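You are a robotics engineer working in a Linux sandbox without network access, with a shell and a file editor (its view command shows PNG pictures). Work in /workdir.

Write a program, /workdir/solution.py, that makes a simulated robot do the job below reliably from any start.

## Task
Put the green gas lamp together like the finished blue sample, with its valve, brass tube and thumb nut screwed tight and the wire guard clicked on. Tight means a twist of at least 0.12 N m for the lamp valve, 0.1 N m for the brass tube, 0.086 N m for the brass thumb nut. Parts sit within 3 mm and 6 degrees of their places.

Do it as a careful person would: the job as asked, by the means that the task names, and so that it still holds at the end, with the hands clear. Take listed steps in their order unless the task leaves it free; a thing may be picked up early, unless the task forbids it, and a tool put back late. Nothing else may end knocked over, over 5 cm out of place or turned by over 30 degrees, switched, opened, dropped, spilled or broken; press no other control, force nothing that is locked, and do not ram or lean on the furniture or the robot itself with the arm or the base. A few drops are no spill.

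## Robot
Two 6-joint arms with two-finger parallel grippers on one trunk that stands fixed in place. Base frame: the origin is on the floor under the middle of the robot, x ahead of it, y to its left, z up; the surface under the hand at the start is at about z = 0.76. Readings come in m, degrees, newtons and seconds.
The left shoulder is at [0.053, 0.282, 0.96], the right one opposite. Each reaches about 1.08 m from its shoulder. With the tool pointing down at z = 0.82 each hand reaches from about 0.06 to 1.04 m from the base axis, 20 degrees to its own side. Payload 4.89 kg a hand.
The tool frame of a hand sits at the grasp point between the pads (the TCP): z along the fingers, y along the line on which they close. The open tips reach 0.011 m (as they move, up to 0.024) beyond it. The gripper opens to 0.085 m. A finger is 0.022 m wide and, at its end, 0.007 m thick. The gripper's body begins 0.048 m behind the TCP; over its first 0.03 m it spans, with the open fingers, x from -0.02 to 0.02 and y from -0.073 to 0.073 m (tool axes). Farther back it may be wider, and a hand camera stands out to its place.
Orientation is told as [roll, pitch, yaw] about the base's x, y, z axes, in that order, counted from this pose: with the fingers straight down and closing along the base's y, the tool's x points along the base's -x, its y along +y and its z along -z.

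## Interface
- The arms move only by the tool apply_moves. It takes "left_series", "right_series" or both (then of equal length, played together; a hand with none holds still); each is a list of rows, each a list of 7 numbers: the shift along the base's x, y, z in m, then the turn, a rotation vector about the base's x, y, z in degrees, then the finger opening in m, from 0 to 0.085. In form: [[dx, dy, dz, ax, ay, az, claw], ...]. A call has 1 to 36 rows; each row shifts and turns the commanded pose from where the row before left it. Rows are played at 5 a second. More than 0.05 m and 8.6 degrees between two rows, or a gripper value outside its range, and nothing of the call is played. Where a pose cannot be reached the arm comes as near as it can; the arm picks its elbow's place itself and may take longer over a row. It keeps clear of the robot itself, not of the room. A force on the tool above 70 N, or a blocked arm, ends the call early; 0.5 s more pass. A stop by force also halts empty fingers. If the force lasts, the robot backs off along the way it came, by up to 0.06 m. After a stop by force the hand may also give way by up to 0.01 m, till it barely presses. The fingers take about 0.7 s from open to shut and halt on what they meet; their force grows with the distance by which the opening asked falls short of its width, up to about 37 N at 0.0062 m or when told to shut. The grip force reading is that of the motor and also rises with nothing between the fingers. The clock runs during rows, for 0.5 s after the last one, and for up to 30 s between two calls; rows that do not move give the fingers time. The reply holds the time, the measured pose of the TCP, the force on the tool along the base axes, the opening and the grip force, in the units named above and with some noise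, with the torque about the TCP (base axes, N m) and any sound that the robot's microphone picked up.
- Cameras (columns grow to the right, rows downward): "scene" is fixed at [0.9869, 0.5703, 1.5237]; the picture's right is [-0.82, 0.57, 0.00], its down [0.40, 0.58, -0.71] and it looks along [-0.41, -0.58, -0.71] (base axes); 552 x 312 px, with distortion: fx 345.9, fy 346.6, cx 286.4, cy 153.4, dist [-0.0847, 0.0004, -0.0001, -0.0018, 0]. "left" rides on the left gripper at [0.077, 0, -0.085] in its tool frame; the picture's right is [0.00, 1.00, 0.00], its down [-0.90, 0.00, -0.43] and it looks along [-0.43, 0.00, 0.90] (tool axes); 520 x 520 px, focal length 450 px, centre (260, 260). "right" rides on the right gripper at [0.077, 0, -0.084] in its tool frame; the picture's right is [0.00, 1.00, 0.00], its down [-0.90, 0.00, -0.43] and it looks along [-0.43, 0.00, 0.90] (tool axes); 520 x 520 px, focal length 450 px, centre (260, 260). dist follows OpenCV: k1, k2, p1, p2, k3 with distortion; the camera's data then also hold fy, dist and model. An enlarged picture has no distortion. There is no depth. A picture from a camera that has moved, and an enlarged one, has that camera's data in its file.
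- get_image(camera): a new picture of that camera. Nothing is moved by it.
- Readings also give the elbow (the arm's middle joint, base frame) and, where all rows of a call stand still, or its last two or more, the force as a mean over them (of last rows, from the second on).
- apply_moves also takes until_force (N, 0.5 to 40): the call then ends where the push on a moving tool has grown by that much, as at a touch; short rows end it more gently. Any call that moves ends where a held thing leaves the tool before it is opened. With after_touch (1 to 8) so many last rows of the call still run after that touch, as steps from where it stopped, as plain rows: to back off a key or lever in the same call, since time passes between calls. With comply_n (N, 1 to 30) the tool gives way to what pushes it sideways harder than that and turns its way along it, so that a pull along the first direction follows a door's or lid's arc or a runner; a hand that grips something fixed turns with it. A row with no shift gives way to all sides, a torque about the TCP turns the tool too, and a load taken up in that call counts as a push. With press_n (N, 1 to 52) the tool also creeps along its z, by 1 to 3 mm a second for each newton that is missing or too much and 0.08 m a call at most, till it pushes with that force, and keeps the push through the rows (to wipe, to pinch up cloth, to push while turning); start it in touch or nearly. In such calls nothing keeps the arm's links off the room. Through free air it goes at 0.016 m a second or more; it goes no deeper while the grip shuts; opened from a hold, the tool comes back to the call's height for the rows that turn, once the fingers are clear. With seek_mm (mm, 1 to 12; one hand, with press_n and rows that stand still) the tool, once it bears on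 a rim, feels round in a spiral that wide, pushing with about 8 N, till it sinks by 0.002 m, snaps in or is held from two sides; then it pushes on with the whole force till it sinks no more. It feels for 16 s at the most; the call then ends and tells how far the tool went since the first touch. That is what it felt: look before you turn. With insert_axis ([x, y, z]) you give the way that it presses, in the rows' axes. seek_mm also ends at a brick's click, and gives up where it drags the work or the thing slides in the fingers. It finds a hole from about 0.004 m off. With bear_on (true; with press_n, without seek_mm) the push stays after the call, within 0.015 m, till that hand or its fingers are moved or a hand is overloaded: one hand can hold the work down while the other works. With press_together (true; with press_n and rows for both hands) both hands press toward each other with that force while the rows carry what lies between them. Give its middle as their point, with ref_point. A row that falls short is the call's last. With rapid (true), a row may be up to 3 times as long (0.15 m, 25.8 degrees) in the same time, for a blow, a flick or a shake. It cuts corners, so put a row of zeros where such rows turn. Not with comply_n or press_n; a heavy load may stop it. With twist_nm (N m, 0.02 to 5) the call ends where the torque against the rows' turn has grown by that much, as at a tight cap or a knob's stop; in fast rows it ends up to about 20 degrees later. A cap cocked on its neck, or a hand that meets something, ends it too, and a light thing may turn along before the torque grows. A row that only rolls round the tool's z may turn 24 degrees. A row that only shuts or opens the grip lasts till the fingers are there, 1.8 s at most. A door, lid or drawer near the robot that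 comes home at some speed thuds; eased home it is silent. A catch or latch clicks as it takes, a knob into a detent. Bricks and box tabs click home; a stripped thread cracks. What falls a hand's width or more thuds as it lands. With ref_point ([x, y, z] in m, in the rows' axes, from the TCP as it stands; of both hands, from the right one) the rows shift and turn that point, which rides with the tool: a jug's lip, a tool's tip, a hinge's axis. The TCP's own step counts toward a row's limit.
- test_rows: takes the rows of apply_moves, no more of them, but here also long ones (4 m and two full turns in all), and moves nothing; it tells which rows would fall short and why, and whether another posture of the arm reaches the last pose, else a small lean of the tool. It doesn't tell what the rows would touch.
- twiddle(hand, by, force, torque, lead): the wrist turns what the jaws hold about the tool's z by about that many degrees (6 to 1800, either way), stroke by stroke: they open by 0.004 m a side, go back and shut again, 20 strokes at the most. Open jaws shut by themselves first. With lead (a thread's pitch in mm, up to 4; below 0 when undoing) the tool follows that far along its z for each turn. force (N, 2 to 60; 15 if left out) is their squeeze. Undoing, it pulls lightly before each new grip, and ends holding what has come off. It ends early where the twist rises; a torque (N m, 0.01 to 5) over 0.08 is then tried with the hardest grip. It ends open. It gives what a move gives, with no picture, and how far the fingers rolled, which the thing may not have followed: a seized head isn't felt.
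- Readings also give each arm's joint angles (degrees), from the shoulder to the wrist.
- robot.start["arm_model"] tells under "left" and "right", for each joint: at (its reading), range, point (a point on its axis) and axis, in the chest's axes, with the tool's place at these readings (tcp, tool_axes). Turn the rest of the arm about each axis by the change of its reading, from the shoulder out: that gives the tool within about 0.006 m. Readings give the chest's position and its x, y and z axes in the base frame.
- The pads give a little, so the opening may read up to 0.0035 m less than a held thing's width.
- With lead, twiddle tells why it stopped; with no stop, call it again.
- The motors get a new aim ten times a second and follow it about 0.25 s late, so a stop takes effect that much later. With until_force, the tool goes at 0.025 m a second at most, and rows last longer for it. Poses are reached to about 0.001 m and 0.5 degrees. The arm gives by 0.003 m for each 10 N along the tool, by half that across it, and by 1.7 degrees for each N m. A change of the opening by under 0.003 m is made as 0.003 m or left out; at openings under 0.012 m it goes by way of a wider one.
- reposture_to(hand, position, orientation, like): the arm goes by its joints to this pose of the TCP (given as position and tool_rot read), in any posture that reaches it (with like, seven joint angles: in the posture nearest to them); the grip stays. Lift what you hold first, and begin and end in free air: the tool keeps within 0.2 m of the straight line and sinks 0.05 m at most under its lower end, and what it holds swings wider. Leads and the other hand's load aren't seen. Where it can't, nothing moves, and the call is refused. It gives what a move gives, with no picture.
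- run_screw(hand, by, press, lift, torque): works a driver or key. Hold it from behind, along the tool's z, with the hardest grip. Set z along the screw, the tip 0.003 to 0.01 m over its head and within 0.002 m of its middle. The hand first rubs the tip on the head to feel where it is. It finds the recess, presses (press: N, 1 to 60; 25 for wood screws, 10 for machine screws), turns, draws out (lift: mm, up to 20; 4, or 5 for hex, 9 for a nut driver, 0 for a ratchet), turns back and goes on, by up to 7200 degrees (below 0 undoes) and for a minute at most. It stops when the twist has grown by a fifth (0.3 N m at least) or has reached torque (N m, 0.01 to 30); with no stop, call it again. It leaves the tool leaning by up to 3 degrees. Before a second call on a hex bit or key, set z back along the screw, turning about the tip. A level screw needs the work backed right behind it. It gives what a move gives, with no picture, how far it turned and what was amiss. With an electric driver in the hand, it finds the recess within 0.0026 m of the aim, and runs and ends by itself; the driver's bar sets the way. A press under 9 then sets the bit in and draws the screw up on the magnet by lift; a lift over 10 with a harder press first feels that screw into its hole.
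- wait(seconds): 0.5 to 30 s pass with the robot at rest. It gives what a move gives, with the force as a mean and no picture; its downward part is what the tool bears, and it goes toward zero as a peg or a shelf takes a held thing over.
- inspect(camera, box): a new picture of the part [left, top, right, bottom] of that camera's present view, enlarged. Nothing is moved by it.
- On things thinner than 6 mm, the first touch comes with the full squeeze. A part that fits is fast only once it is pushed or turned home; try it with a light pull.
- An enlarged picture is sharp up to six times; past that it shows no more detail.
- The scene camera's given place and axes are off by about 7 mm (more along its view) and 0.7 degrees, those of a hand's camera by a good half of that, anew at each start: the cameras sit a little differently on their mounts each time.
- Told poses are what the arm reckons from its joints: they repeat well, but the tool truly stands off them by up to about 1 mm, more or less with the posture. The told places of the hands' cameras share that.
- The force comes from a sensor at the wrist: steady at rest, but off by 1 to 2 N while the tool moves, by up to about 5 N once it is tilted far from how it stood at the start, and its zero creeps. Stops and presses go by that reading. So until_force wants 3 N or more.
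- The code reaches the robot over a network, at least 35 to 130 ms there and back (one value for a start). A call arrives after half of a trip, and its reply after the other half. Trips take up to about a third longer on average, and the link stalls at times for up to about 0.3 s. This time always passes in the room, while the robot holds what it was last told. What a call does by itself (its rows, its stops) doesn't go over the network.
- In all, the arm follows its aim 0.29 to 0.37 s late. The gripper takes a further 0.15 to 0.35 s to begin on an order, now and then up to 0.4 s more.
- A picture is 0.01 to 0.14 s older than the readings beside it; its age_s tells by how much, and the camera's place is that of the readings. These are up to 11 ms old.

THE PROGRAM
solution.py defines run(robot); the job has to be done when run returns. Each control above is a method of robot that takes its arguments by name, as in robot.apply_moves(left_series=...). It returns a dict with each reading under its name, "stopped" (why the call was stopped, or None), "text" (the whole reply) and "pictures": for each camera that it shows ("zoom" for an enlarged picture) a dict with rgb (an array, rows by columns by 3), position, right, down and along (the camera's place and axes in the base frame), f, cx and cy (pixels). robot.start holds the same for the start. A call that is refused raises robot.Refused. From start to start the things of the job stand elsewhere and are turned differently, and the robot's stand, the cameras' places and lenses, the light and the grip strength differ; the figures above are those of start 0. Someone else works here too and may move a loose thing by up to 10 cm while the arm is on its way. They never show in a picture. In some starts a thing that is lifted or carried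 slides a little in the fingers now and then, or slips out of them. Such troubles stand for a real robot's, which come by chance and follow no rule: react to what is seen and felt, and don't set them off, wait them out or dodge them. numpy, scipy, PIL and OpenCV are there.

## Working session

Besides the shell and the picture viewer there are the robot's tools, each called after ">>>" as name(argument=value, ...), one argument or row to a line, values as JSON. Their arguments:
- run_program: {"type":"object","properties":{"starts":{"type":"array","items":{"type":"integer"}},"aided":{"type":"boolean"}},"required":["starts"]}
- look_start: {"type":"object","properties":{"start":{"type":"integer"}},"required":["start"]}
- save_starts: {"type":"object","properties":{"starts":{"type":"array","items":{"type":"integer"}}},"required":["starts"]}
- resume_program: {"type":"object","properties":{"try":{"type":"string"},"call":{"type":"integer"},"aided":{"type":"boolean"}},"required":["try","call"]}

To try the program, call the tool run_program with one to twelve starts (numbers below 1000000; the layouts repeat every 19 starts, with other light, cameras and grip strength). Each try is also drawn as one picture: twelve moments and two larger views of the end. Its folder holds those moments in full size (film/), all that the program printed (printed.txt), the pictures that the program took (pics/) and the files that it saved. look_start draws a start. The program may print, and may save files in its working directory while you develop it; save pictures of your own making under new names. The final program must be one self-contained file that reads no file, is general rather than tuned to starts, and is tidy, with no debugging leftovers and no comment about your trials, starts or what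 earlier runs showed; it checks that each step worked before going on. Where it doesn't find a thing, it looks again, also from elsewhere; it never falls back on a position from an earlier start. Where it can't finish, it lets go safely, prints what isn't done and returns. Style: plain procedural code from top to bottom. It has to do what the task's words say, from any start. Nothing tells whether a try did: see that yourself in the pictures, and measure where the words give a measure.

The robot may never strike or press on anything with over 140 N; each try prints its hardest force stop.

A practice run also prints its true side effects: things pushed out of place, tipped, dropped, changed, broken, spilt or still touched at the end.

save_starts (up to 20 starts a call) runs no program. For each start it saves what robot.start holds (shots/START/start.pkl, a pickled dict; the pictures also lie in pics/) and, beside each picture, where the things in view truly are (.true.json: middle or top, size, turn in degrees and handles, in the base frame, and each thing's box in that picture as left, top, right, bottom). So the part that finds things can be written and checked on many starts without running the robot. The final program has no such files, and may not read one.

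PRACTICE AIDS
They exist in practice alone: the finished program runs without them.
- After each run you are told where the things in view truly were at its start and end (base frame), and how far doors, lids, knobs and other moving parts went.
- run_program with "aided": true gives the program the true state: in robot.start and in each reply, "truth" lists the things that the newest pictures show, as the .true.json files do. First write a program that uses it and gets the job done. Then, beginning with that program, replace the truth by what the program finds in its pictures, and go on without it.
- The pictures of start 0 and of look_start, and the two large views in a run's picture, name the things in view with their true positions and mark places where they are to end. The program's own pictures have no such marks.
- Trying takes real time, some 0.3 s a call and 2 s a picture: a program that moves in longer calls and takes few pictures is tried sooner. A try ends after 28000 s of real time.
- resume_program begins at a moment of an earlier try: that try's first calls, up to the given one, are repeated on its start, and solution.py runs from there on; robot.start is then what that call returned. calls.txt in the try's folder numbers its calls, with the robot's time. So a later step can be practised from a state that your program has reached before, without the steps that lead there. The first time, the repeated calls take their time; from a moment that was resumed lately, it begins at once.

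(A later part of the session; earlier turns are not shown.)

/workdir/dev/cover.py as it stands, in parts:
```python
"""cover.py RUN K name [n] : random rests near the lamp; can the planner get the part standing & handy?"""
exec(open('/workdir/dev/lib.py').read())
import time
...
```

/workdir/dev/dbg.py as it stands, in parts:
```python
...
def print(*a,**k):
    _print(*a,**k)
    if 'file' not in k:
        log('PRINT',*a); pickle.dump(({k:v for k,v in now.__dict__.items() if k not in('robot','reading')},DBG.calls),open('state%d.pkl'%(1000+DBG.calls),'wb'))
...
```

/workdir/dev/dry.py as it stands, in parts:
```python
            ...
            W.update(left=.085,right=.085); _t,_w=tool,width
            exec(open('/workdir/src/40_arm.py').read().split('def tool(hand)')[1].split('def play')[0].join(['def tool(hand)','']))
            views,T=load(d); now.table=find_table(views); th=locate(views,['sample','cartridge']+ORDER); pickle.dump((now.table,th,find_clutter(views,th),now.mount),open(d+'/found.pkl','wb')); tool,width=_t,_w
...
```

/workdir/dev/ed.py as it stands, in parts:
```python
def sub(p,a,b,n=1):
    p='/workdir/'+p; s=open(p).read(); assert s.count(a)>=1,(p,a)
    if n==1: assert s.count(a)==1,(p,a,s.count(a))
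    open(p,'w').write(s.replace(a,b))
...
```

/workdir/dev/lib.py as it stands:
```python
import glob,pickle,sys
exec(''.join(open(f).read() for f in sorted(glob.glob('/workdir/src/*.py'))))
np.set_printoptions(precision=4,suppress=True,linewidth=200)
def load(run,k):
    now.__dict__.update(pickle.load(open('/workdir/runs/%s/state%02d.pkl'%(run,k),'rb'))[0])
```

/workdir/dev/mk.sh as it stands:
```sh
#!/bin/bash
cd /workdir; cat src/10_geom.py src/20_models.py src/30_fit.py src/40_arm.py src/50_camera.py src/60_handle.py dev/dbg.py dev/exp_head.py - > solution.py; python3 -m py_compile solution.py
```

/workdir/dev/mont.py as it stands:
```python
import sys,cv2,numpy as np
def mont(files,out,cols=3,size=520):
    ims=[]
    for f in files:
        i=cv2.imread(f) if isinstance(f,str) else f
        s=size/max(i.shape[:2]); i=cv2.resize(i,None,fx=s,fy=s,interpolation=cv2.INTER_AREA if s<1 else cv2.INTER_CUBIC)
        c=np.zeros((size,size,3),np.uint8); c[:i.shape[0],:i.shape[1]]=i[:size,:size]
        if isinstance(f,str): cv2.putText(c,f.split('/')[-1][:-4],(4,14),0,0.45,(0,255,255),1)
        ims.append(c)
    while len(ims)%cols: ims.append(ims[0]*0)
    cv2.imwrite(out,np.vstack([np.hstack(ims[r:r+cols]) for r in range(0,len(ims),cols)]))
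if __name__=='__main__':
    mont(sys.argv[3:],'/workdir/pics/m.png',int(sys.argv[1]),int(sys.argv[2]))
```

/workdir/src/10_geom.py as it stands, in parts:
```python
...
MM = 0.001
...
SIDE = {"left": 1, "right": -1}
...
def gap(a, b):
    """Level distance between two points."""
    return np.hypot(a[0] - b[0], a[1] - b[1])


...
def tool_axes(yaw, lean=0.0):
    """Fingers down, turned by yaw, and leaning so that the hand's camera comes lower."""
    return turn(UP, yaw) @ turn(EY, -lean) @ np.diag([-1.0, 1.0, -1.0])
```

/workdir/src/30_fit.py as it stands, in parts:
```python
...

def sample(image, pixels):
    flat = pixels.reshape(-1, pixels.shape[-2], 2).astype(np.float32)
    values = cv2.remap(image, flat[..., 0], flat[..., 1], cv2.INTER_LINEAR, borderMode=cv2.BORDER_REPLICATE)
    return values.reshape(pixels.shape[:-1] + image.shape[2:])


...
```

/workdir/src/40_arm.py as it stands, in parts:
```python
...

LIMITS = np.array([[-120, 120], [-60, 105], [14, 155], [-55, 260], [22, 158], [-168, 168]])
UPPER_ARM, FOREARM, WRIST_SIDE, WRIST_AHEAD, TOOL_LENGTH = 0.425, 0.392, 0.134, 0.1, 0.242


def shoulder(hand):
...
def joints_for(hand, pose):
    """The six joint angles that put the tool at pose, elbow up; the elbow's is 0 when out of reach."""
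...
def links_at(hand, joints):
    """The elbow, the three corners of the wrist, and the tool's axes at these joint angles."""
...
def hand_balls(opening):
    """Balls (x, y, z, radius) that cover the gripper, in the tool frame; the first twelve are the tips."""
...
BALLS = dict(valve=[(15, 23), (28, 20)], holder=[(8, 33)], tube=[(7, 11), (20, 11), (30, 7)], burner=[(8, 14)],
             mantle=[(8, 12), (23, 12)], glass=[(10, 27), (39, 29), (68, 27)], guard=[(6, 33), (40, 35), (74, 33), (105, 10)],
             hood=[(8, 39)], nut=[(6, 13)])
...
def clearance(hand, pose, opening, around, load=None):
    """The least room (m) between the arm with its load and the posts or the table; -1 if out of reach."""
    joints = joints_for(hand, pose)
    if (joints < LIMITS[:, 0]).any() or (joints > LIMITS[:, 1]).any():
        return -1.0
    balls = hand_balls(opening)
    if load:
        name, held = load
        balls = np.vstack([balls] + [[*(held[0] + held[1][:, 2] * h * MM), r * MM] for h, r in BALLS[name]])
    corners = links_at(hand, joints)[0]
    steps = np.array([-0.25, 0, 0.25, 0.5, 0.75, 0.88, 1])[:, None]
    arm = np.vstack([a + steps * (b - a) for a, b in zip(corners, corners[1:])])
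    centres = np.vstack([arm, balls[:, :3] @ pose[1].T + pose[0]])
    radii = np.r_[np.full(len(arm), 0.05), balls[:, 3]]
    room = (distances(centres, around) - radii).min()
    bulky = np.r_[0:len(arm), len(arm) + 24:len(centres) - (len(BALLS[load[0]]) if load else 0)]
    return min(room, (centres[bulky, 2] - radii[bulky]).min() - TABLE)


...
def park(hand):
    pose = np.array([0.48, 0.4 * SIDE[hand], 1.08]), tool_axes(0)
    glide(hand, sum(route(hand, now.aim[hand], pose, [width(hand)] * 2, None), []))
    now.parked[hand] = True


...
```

```bash
cd /workdir && cat > /tmp/an.py <<'E'
exec(open('/workdir/dev/lib.py').read())
import re,collections
out=pickle.load(open('/workdir/runs/037_start46/reach.pkl','rb'))
for h,ps,t in out:
    if 'short' in t:
        rows=[int(x) for x in re.search(r'row ([\d, ]+)',t).group(1).replace(',',' ').split()]
        print(h,len(ps),t[:150])
        for k in rows[:1]:
            for q in (k-2,k-1):
                if 0<=q<len(ps):
                    j=joints_for(h,ps[q]); print('   ',q+1,ps[q][0].round(3),j.round(0),links_at(h,j)[0].round(2).tolist())
E
python3 /tmp/an.py; grep -n "short" runs/036_start46/log.txt runs/036_start55/log.txt | cut -c1-330 | head -30
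```

```text
left 12 left hand would fall short: row 12 (row 12: the arm would meet the robot's body; short by 0.014 m and 6.0 degrees; no clear posture reaches the last p
    11 [0.806 0.239 1.086] [ 18.  36.  71. 126. 144.  62.] [[0.3, 0.34, 1.3], [0.65, 0.22, 1.19], [0.61, 0.1, 1.19], [0.7, 0.07, 1.22]]
    12 [0.823 0.247 1.085] [ 18.  39.  69. 130. 149.  65.] [[0.32, 0.34, 1.29], [0.67, 0.22, 1.16], [0.63, 0.09, 1.16], [0.72, 0.06, 1.2]]
left 18 left hand would fall short: row 17, 18 (row 17: the arm would meet the robot's body; short by 0.01 m and 4.0 degrees; no clear posture reaches the las
    16 [0.712 0.39  0.994] [  8.  29.  99. 145. 146. -98.] [[0.26, 0.39, 1.33], [0.57, 0.35, 1.09], [0.55, 0.21, 1.09], [0.64, 0.2, 1.12]]
    17 [0.718 0.405 0.987] [   8.   31.   99.  149.  149. -106.] [[0.28, 0.39, 1.32], [0.57, 0.35, 1.07], [0.56, 0.22, 1.07], [0.65, 0.21, 1.1]]
left 12 left hand would fall short: row 10, 11, 12 (row 10: the arm would meet the other arm; short by 0.015 m and 2.0 degrees; no clear posture reaches the l
    9 [ 0.639 -0.162  0.936] [ 46.  51.  53. 107. 126.  68.] [[0.29, 0.18, 1.23], [0.56, -0.09, 1.13], [0.46, -0.18, 1.13], [0.53, -0.25, 1.13]]
    10 [ 0.641 -0.196  0.918] [ 48.  57.  47. 108. 130.  73.] [[0.3, 0.16, 1.19], [0.55, -0.13, 1.1], [0.45, -0.22, 1.1], [0.52, -0.29, 1.1]]
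left 16 left hand would fall short: row 16 (row 16: the arm would meet the robot's body; short by 0.011 m and 3.0 degrees; no clear posture reaches the last p
    15 [0.892 0.35  0.914] [ 10.  57.  57. 122. 147. -93.] [[0.41, 0.36, 1.19], [0.76, 0.3, 1.03], [0.74, 0.17, 1.03], [0.84, 0.15, 1.05]]
    16 [0.91  0.363 0.902] [   9.   61.   53.  123.  150. -100.] [[0.43, 0.36, 1.16], [0.78, 0.31, 1.0], [0.76, 0.17, 1.0], [0.86, 0.16, 1.02]]
left 12 left hand would fall short: row 12 (row 12: the arm would meet the robot's body; short by 0.027 m and 7.0 degrees; no clear posture reaches the last p
    11 [ 0.589 -0.102  0.916] [ 50.  46.  76. 123. 149.  83.] [[0.26, 0.18, 1.25], [0.47, -0.07, 1.04], [0.37, -0.16, 1.04], [0.43, -0.23, 1.04]]
    12 [ 0.586 -0.125  0.9  ] [ 52.  51.  75. 128. 154.  87.] [[0.26, 0.16, 1.23], [0.46, -0.09, 1.0], [0.35, -0.17, 1.0], [0.41, -0.25, 1.01]]
right 11 right hand would fall short: row 11 (row 11: the arm would meet the robot's body; short by 0.009 m and 4.0 degrees; no clear posture reaches the last 
    10 [ 0.782 -0.13   0.994] [ 27.  44.  68. 119. 145.  75.] [[0.32, -0.29, 1.27], [0.65, -0.13, 1.12], [0.59, -0.01, 1.12], [0.68, 0.04, 1.13]]
    11 [ 0.798 -0.128  0.984] [ 27.  48.  66. 123. 150.  80.] [[0.34, -0.28, 1.25], [0.66, -0.11, 1.09], [0.6, 0.01, 1.09], [0.69, 0.05, 1.1]]
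right 12 right hand would fall short: row 12 (row 12: the arm would meet the other arm; short by 0.037 m and 6.0 degrees; no clear posture reaches the last pos
    11 [0.634 0.199 0.886] [ 49.  57.  54. 118. 134.  74.] [[0.29, -0.15, 1.19], [0.53, 0.13, 1.05], [0.43, 0.22, 1.05], [0.49, 0.29, 1.06]]
    12 [0.636 0.231 0.866] [ 51.  63.  48. 120. 137.  78.] [[0.3, -0.12, 1.15], [0.52, 0.16, 1.01], [0.42, 0.25, 1.01], [0.48, 0.32, 1.03]]
right 25 right hand would fall short: row 24, 25 (row 24: the arm would meet the other arm; short by 0.021 m and 8.0 degrees; no clear posture reaches the last
    23 [0.598 0.312 0.98 ] [  49.   54.   42.  116.  105. -131.] [[0.28, -0.16, 1.21], [0.54, 0.14, 1.17], [0.44, 0.22, 1.17], [0.5, 0.29, 1.2]]
    24 [0.598 0.332 0.975] [  50.   57.   38.  115.  106. -137.] [[0.29, -0.15, 1.19], [0.54, 0.15, 1.16], [0.43, 0.24, 1.16], [0.49, 0.31, 1.19]]
right 19 right hand would fall short: row 19 (row 19: the arm would meet the robot's body; short by 0.007 m and 4.0 degrees; no clear posture reaches the last 
    18 [ 0.632 -0.039  0.922] [ 39.  39.  91. 137. 147. -93.] [[0.27, -0.25, 1.29], [0.5, -0.06, 1.04], [0.41, 0.05, 1.04], [0.49, 0.11, 1.05]]
    19 [ 0.633 -0.033  0.912] [ 40.  41.  91. 140. 150. -99.] [[0.27, -0.24, 1.28], [0.49, -0.05, 1.02], [0.41, 0.05, 1.02], [0.48, 0.12, 1.03]]
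right 20 right hand would fall short: row 20 (row 20: the arm would meet the robot's body; short by 0.006 m and 4.0 degrees; no clear posture reaches the last 
    19 [ 0.737 -0.001  1.048] [  36.   42.   65.  123.  145. -103.] [[0.29, -0.25, 1.27], [0.59, -0.03, 1.15], [0.51, 0.08, 1.15], [0.59, 0.14, 1.18]]
    20 [0.743 0.006 1.045] [  37.   44.   64.  126.  148. -110.] [[0.3, -0.24, 1.26], [0.59, -0.02, 1.14], [0.51, 0.09, 1.14], [0.59, 0.15, 1.17]]
runs/036_start46/log.txt:70:[144  407.3] PRINT Setback: the right hand fell 210 mm short.
runs/036_start46/log.txt:74:[158  468.2] PRINT Setback: the right hand fell 141 mm short.
runs/036_start46/log.txt:78:[172  524.9] PRINT Setback: the right hand fell 196 mm short.
runs/036_start46/log.txt:82:[186  589.4] PRINT Setback: the right hand fell 137 mm short.
runs/036_start46/log.txt:86:[200  650.8] PRINT Setback: the right hand fell 162 mm short.
runs/036_start46/log.txt:90:[214  710.9] PRINT Setback: the right hand fell 128 mm short.
runs/036_start55/log.txt:79:[154  454.5] PRINT Setback: the right hand fell 77 mm short.
runs/036_start55/log.txt:83:[169  514.9] PRINT Setback: the right hand fell 189 mm short.
runs/036_start55/log.txt:88:[183  574.1] PRINT Setback: the right hand fell 162 mm short.
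```

```bash
cd /workdir && cat > /tmp/an.py <<'E'
exec(open('/workdir/dev/lib.py').read())
import re,collections
out=pickle.load(open('/workdir/runs/037_start46/reach.pkl','rb'))
J=[];D=[]
for h,ps,t in out:
    n=len(ps)
    if 'short' in t: n=int(re.search(r'row (\d+)',t).group(1))-1
    for p in ps[:n]:
        j=joints_for(h,p); J.append(j); c=links_at(h,j)[0]
        D.append(min(gap(x,[.48,-.4*SIDE[h]]) for x in list(c)+[p[0]]))
J=np.array(J); D=np.array(D)
print(J.min(0),J.max(0)); print(np.sort(D)[:20])
print(J[J[:,4]>146][:,3:].round(0).tolist())
print(J[J[:,4]<40][:,3:].round(0).tolist()[:60])
E
python3 /tmp/an.py; python3 dev/mont.py 3 552 shots/{0,3,7,11,14,17}/pics/000_scene.png 2>&1 | tail -1; ls shots/0 shots/0/pics
```

```text
[ -34.2103   -5.905    15.3084   17.8374   27.1057 -167.6667] [ 53.1902  82.0409 137.2504 213.7752 154.1832 167.7216]
[0.0878 0.0998 0.1036 0.1068 0.1081 0.1092 0.1244 0.1247 0.1267 0.1292 0.1304 0.1325 0.1328 0.1373 0.1375 0.1386 0.1391 0.1395 0.1409 0.1422]
[[96.0, 146.0, 112.0], [179.0, 147.0, -120.0], [76.0, 149.0, 99.0], [122.0, 147.0, -93.0], [79.0, 149.0, 117.0], [89.0, 146.0, -74.0], [95.0, 149.0, 96.0], [96.0, 154.0, 100.0], [123.0, 149.0, 83.0], [128.0, 150.0, 90.0], [132.0, 149.0, -93.0], [56.0, 146.0, -52.0], [55.0, 150.0, -57.0], [82.0, 146.0, 100.0], [79.0, 150.0, 106.0], [137.0, 147.0, -93.0]]
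[[174.0, 37.0, -46.0], [143.0, 39.0, 101.0], [147.0, 36.0, 109.0], [137.0, 39.0, 112.0], [140.0, 37.0, 119.0], [116.0, 36.0, 94.0], [100.0, 40.0, -70.0], [102.0, 35.0, -76.0], [104.0, 31.0, -82.0], [106.0, 27.0, -88.0], [151.0, 38.0, -46.0], [156.0, 34.0, -51.0], [160.0, 30.0, -55.0], [79.0, 39.0, -120.0], [113.0, 38.0, -86.0], [115.0, 34.0, -92.0], [111.0, 36.0, 79.0], [113.0, 32.0, 86.0], [117.0, 27.0, 92.0], [127.0, 39.0, 122.0], [125.0, 35.0, 129.0], [190.0, 38.0, -38.0], [133.0, 39.0, -90.0], [137.0, 35.0, -97.0], [124.0, 39.0, -82.0], [128.0, 35.0, -87.0], [136.0, 38.0, 79.0], [140.0, 34.0, 85.0], [144.0, 31.0, 91.0], [94.0, 38.0, 70.0], [94.0, 34.0, 76.0], [147.0, 39.0, -77.0], [112.0, 39.0, 84.0], [113.0, 34.0, 91.0], [113.0, 30.0, 98.0], [113.0, 36.0, -102.0], [116.0, 32.0, -109.0], [87.0, 36.0, 71.0], [125.0, 37.0, -85.0], [122.0, 40.0, 102.0], [123.0, 36.0, 109.0], [125.0, 33.0, 116.0], [106.0, 39.0, 87.0], [164.0, 38.0, -46.0], [169.0, 34.0, -50.0], [173.0, 30.0, -55.0], [143.0, 38.0, -54.0], [148.0, 34.0, -59.0]]
shots/0:
pics
start.pkl

shots/0/pics:
000_left.json
000_left.png
000_left.true.json
000_right.json
000_right.png
000_right.true.json
000_scene.json
000_scene.png
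000_scene.true.json
```

View /workdir/pics/m.png

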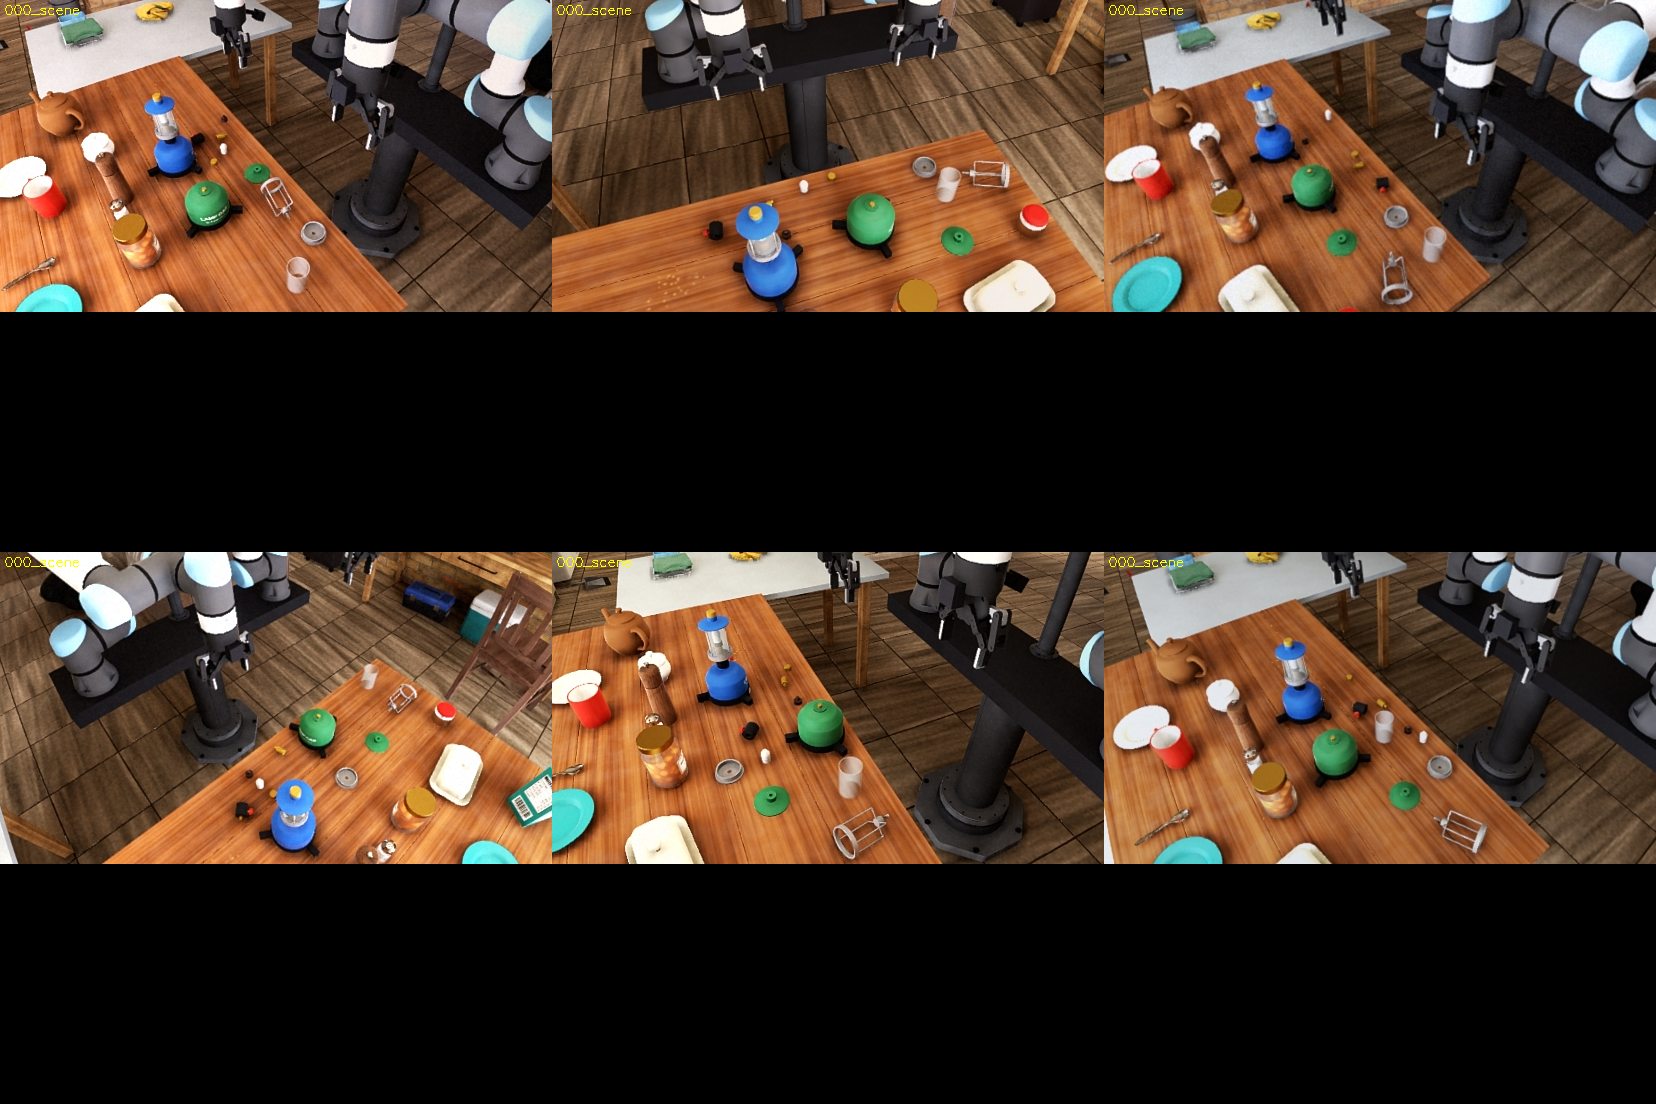

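```bash
cd /workdir && cat dev/ed.py && PYTHONPATH=dev python3 - <<'E'
from ed import *
p='src/40_arm.py'
sub(p,"[-55, 260], [22, 158], [-168, 168]])","[-55, 260], [26, 143], [-168, 168]])")
sub(p,"""UPPER_ARM, FOREARM, WRIST_SIDE, WRIST_AHEAD, TOOL_LENGTH = 0.425, 0.392, 0.134, 0.1, 0.242
""","""UPPER_ARM, FOREARM, WRIST_SIDE, WRIST_AHEAD, TOOL_LENGTH = 0.425, 0.392, 0.134, 0.1, 0.242
PARKING = np.array([0.42, 0.54, 1.08])  # where the left hand waits while the right one works; mirrored for the right
""")
sub(p,"""    balls = hand_balls(opening)
    if load:
        name, held = load
        balls = np.vstack([balls] + [[*(held[0] + held[1][:, 2] * h * MM), r * MM] for h, r in BALLS[name]])
    corners = links_at(hand, joints)[0]
""","""    corners, balls = links_at(hand, joints)[0], hand_balls(opening)
    if gap(corners[-1], PARKING * [1, -SIDE[hand], 1]) < 0.2:
        return -1.0
    if load:
        name, held = load
        balls = np.vstack([balls] + [[*(held[0] + held[1][:, 2] * h * MM), r * MM] for h, r in BALLS[name]])
""")
sub(p,"pose = np.array([0.48, 0.4 * SIDE[hand], 1.08]), tool_axes(0)","pose = PARKING * [1, SIDE[hand], 1], tool_axes(0)")
E
cat dev/dry.py; cat exp/flip.py; (time python3 dev/dry.py 'runs/034_start*') 2>&1 | tail -40
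```

```text
def sub(p,a,b,n=1):
    p='/workdir/'+p; s=open(p).read(); assert s.count(a)>=1,(p,a)
    if n==1: assert s.count(a)==1,(p,a,s.count(a))
    open(p,'w').write(s.replace(a,b))
def cut(p,a,b,new):
    p='/workdir/'+p; s=open(p).read(); i=s.index(a); j=s.index(b,i) if b else len(s); open(p,'w').write(s[:i]+new+s[j:])
"""Kinematic dry run of the planner on surveyed layouts: dry.py 'glob of dirs'"""
import sys,pickle,glob,time,os,traceback
for f in sorted(glob.glob('/workdir/src/*.py')): exec(open(f).read())
src=open('/workdir/dev/find_test.py').read(); exec(src[src.index('np.set_print'):src.index("if __name__")])
H=[]; W={}; LOG=[]; POSE={}
def tool(h): return POSE[h]
def width(h): return W[h]
def play(hand,poses,**o):
    if now.load[hand] and now.load[hand][0]!='cartridge':
        for a,b in zip([now.aim[hand]]+poses,poses): H.append((np.linalg.norm(a[0]-b[0]),compose(b,now.load[hand][1])[0][2]-TABLE))
    now.aim[hand]=POSE[hand]=poses[-1]; now.rows+=len(poses)
    for p in poses:
        j=joints_for(hand,p)
        if j[2]<3: LOG.append('UNREACH'); break
    if not now.load[hand] and now.claw[hand]>0: W[hand]=now.claw[hand]
    now.reading={'text':'snap',hand+'_ft_force':[0,0,0]}
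def feel(hand,pose,force,step=.002):
    f=sys._getframe(1).f_code.co_name
    play(hand,[shifted(pose,UP*dict(set_down=.012,put_on=.008,come_to=0)[f])]); return f!='come_to'
def grip(hand,name,size): W[hand]=size; now.claw[hand]=0
def measure(hand,name,pose,radius=0): return pose
def check_hold(h): return True
def shows_at(h,n,p): return True
def tighten(n): reach_round(n,.02)
def click_on(): reach_round('guard',.086)
def holds(h): return True
def look_over(h,n): pass
def twist_of(h): return 0 if now.claw[h] else .2
def call(c,**a): return {'stopped':'x'}
def survey(): pass
_sd=set_down
def set_down(h,p):
    LOG.append('%s:%s(%s%.0f)>(%.2f,%.2f)%s'%(h[0],now.load[h][0],'L' if is_lying(now.taken) else '',180-tilt_of(tool(h)),*p[0][:2],'L'*int(is_lying(p)))); _sd(h,p); EXTRA.extend(posts_of([n for n in now.things if now.things[n] is p][0],p))
def print2(*a): LOG.append(' '.join(map(str,a)))
_print=print; ims=[]
for d in sorted(glob.glob(sys.argv[1])):
    if os.path.exists(d+'/state05.pkl'): now.__dict__.update(pickle.load(open(d+'/state05.pkl','rb'))[0])
    else:
        if not os.path.exists(d+'/found.pkl'):
            W.update(left=.085,right=.085); _t,_w=tool,width
            exec(open('/workdir/src/40_arm.py').read().split('def tool(hand)')[1].split('def play')[0].join(['def tool(hand)','']))
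            views,T=load(d); now.table=find_table(views); th=locate(views,['sample','cartridge']+ORDER); pickle.dump((now.table,th,find_clutter(views,th),now.mount),open(d+'/found.pkl','wb')); tool,width=_t,_w
        now.table,now.things,now.clutter,now.mount=pickle.load(open(d+'/found.pkl','rb'))
    now.chance=np.random.default_rng(0); now.setbacks=0; now.built=['cartridge']; now.load=dict.fromkeys(SIDE); now.parked=dict.fromkeys(SIDE,True); now.claw=dict.fromkeys(SIDE,.085); now.rows=0; now.offered=None; now.sounds=[]; now.proud=0
    now.aim={h:(np.array([.48,.4*SIDE[h],1.08]),tool_axes(0)) for h in SIDE}; POSE.update(now.aim); W.update(left=.085,right=.085); LOG.clear(); EXTRA=[]; t0=time.time(); th0=dict(now.things)
    print=print2
    try:
        persist(bring_cartridge); LOG.append('|')
        for n in ORDER: persist(make_room,n)
        LOG.append('|')
        for n in ORDER: persist(mount,n)
    except Setback as e: LOG.append('FAILED')
    print=_print; print(d[-8:],'%.0fs'%(time.time()-t0),'rows',now.rows,' '.join(LOG)); ims.append(topmap(th0,now.clutter,EXTRA))
H=np.array(H); print('carried %.1f m, of it over 8 cm: %.1f m'%(H[:,0].sum(),H[H[:,1]>.08,0].sum()))
while len(ims)%2: ims.append(ims[0]*0)
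cv2.imwrite('/workdir/pics/m.png',cv2.resize(np.vstack([np.hstack(ims[i:i+2]) for i in range(0,min(len(ims),8),2)]),None,fx=.7,fy=.7,interpolation=cv2.INTER_AREA))

def put_as(name, grasps, goal):
    pose=now.things[name]; around=posts(name); barred=np.vstack([around,lane_to(now.spot)]); plans=[]
    for ease,hand,grasp in [o for o in ranked(grasps,pose,around) if tool_for(on_table(name,goal(o[2])),o[2][1])[1][2,2]<-.2][:10]:
        rest=on_table(name,goal(grasp))
        for (cost,spot),yaw in product(free_spots(name,pose[0]),range(0,360,30)):
            target=compose((spot,turn(UP,yaw)),rest); there=ease_of(hand,grasp,target,around)
            if there is not None and room_beside(posts_of(name,target),barred)>.03: plans.append((min(ease,there)-cost,hand,grasp,target))
    if not plans: return False
    _,hand,grasp,target=best_first(plans)[0]
    if pick(hand,name,grasp):
        try: set_down(hand,target)
        except Setback as e: log('flip:',e); empty_hands()
    return True
def flip(name):
    for _ in range(3):
        pose=now.things[name]
        if is_upset(pose): return
        if is_lying(pose): ok=put_as(name,list(side_grasps(name,(pose[0]+pose[1][:,2]*.013,pose[1]@turn(EX,180)),(20,30))) and [(s,compose(h,(UP*.013,turn(EX,180)))) for s,h in side_grasps(name,(pose[0]+pose[1][:,2]*.013,pose[1]@turn(EX,180)),(20,30))],lambda g:turn(EX,180))
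        else:
            size,h,d=np.array(dict(holder=(56.3,10,5.5),hood=(22,16.5,5),nut=(21.7,7,4.5))[name])*MM
            ok=put_as(name,[pinch(pose,pose[0]+UP*h,tool_axes(y,-65),size,d) for y in range(-180,180,15)],lambda g:tool_axes(0,45)@g[1][1])
        if not ok: log('no flip',name); return
        survey()
def stand(name):
    hand=fetch(name); set_down(hand,now.taken)
def run(robot):
    begin(Proxy(robot))
    try:
        persist(survey)
        for hand in sorted(SIDE, key=lambda hand: now.parked[hand]): persist(calibrate, hand)
        persist(survey); persist(bring_cartridge)
        for name in ('holder','hood','nut'):
            persist(flip,name)
            if is_upset(now.things[name]) or DBG.truth[name]['tilt']>100: persist(stand,name); print(name,'stood up')
    except Setback as e: print('gave up',e)
    log('END')
_start38 15s rows 1429 l:guard(L38)>(0.81,0.21) r:hood(0)>(0.72,-0.36) l:cartridge(0)>(0.75,0.02) | | r:valve(L30)>(0.68,-0.48) r:tube(L40)>(0.71,-0.24)
_start39 15s rows 1622 l:tube(L40)>(0.69,0.16) r:mantle(0)>(0.71,-0.35) l:nut(0)>(0.87,0.15) r:cartridge(20)>(0.73,-0.05) | | r:valve(L0)>(0.79,-0.38)L r:valve(L50)>(0.80,-0.39) l:holder(10)>(0.90,0.25) l:guard(L37)>(0.75,0.33)
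_start41 12s rows 1240 r:cartridge(0)>(0.75,-0.02) | | r:valve(L40)>(0.69,-0.39) r:tube(L30)>(0.68,-0.32) l:guard(L37)>(0.75,0.30)
_start44 16s rows 1417 r:mantle(0)>(0.71,-0.24) r:cartridge(10)>(0.75,-0.02) | | r:valve(L30)>(0.71,-0.39) r:tube(L0)>(0.88,-0.17)L r:tube(L30)>(0.77,-0.32) l:guard(L27)>(0.78,0.27)
_start46 12s rows 1329 r:cartridge(10)>(0.75,-0.02) | | r:valve(L40)>(0.71,-0.23) r:tube(L30)>(0.77,-0.29) l:guard(L37)>(0.78,0.22) l:hood(20)>(0.89,0.15)
_start47 15s rows 1429 l:guard(L38)>(0.66,0.16) l:cartridge(10)>(0.76,0.00) | | r:valve(L0)>(0.73,-0.42)L r:valve(L30)>(0.75,-0.41) r:tube(L30)>(0.72,-0.21) r:burner(20)>(0.72,-0.21)
_start50 18s rows 1389 l:mantle(0)>(0.90,0.21) | | r:valve(L0)>(0.72,-0.44)L r:valve(L40)>(0.74,-0.44) r:tube(L40)>(0.66,-0.24) l:guard(L28)>(0.71,0.30)
_start52 26s rows 1260 | | r:valve(L30)>(0.66,-0.39) l:holder(10)>(0.84,0.28) r:tube(L30)>(0.72,-0.33) l:guard(L37)>(0.69,0.31)
_start55 16s rows 1519 l:glass(0)>(0.87,0.25) r:cartridge(10)>(0.76,0.00) | | r:valve(L0)>(0.72,-0.36)L r:valve(L50)>(0.72,-0.38) r:tube(L30)>(0.66,-0.14) l:guard(L37)>(0.74,0.30)
_start56 14s rows 1631 r:valve(L40)>(0.75,-0.44) l:tube(L20)>(0.77,0.24) l:glass(0)>(0.75,0.16) l:guard(L13)>(0.69,-0.18)L r:cartridge(10)>(0.76,0.00) | | r:guard(L27)>(0.75,-0.21) l:hood(20)>(0.89,0.16)
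carried 54.2 m, of it over 8 cm: 34.4 m

real	2m43.169s
user	2m41.215s
sys	0m0.164s
```

```bash
cd /workdir && PYTHONPATH=dev python3 - <<'E'
from ed import *
sub('src/30_fit.py',"""def sample(image, pixels):
""","""def sample(image, pixels):
    if not pixels.size:
        return np.zeros(pixels.shape[:-1] + image.shape[2:], np.float32)
""")
E
python3 dev/build.py dbg; rm -rf /tmp/src_038; cp -r src /tmp/src_038
```

```text
1870 lines
```

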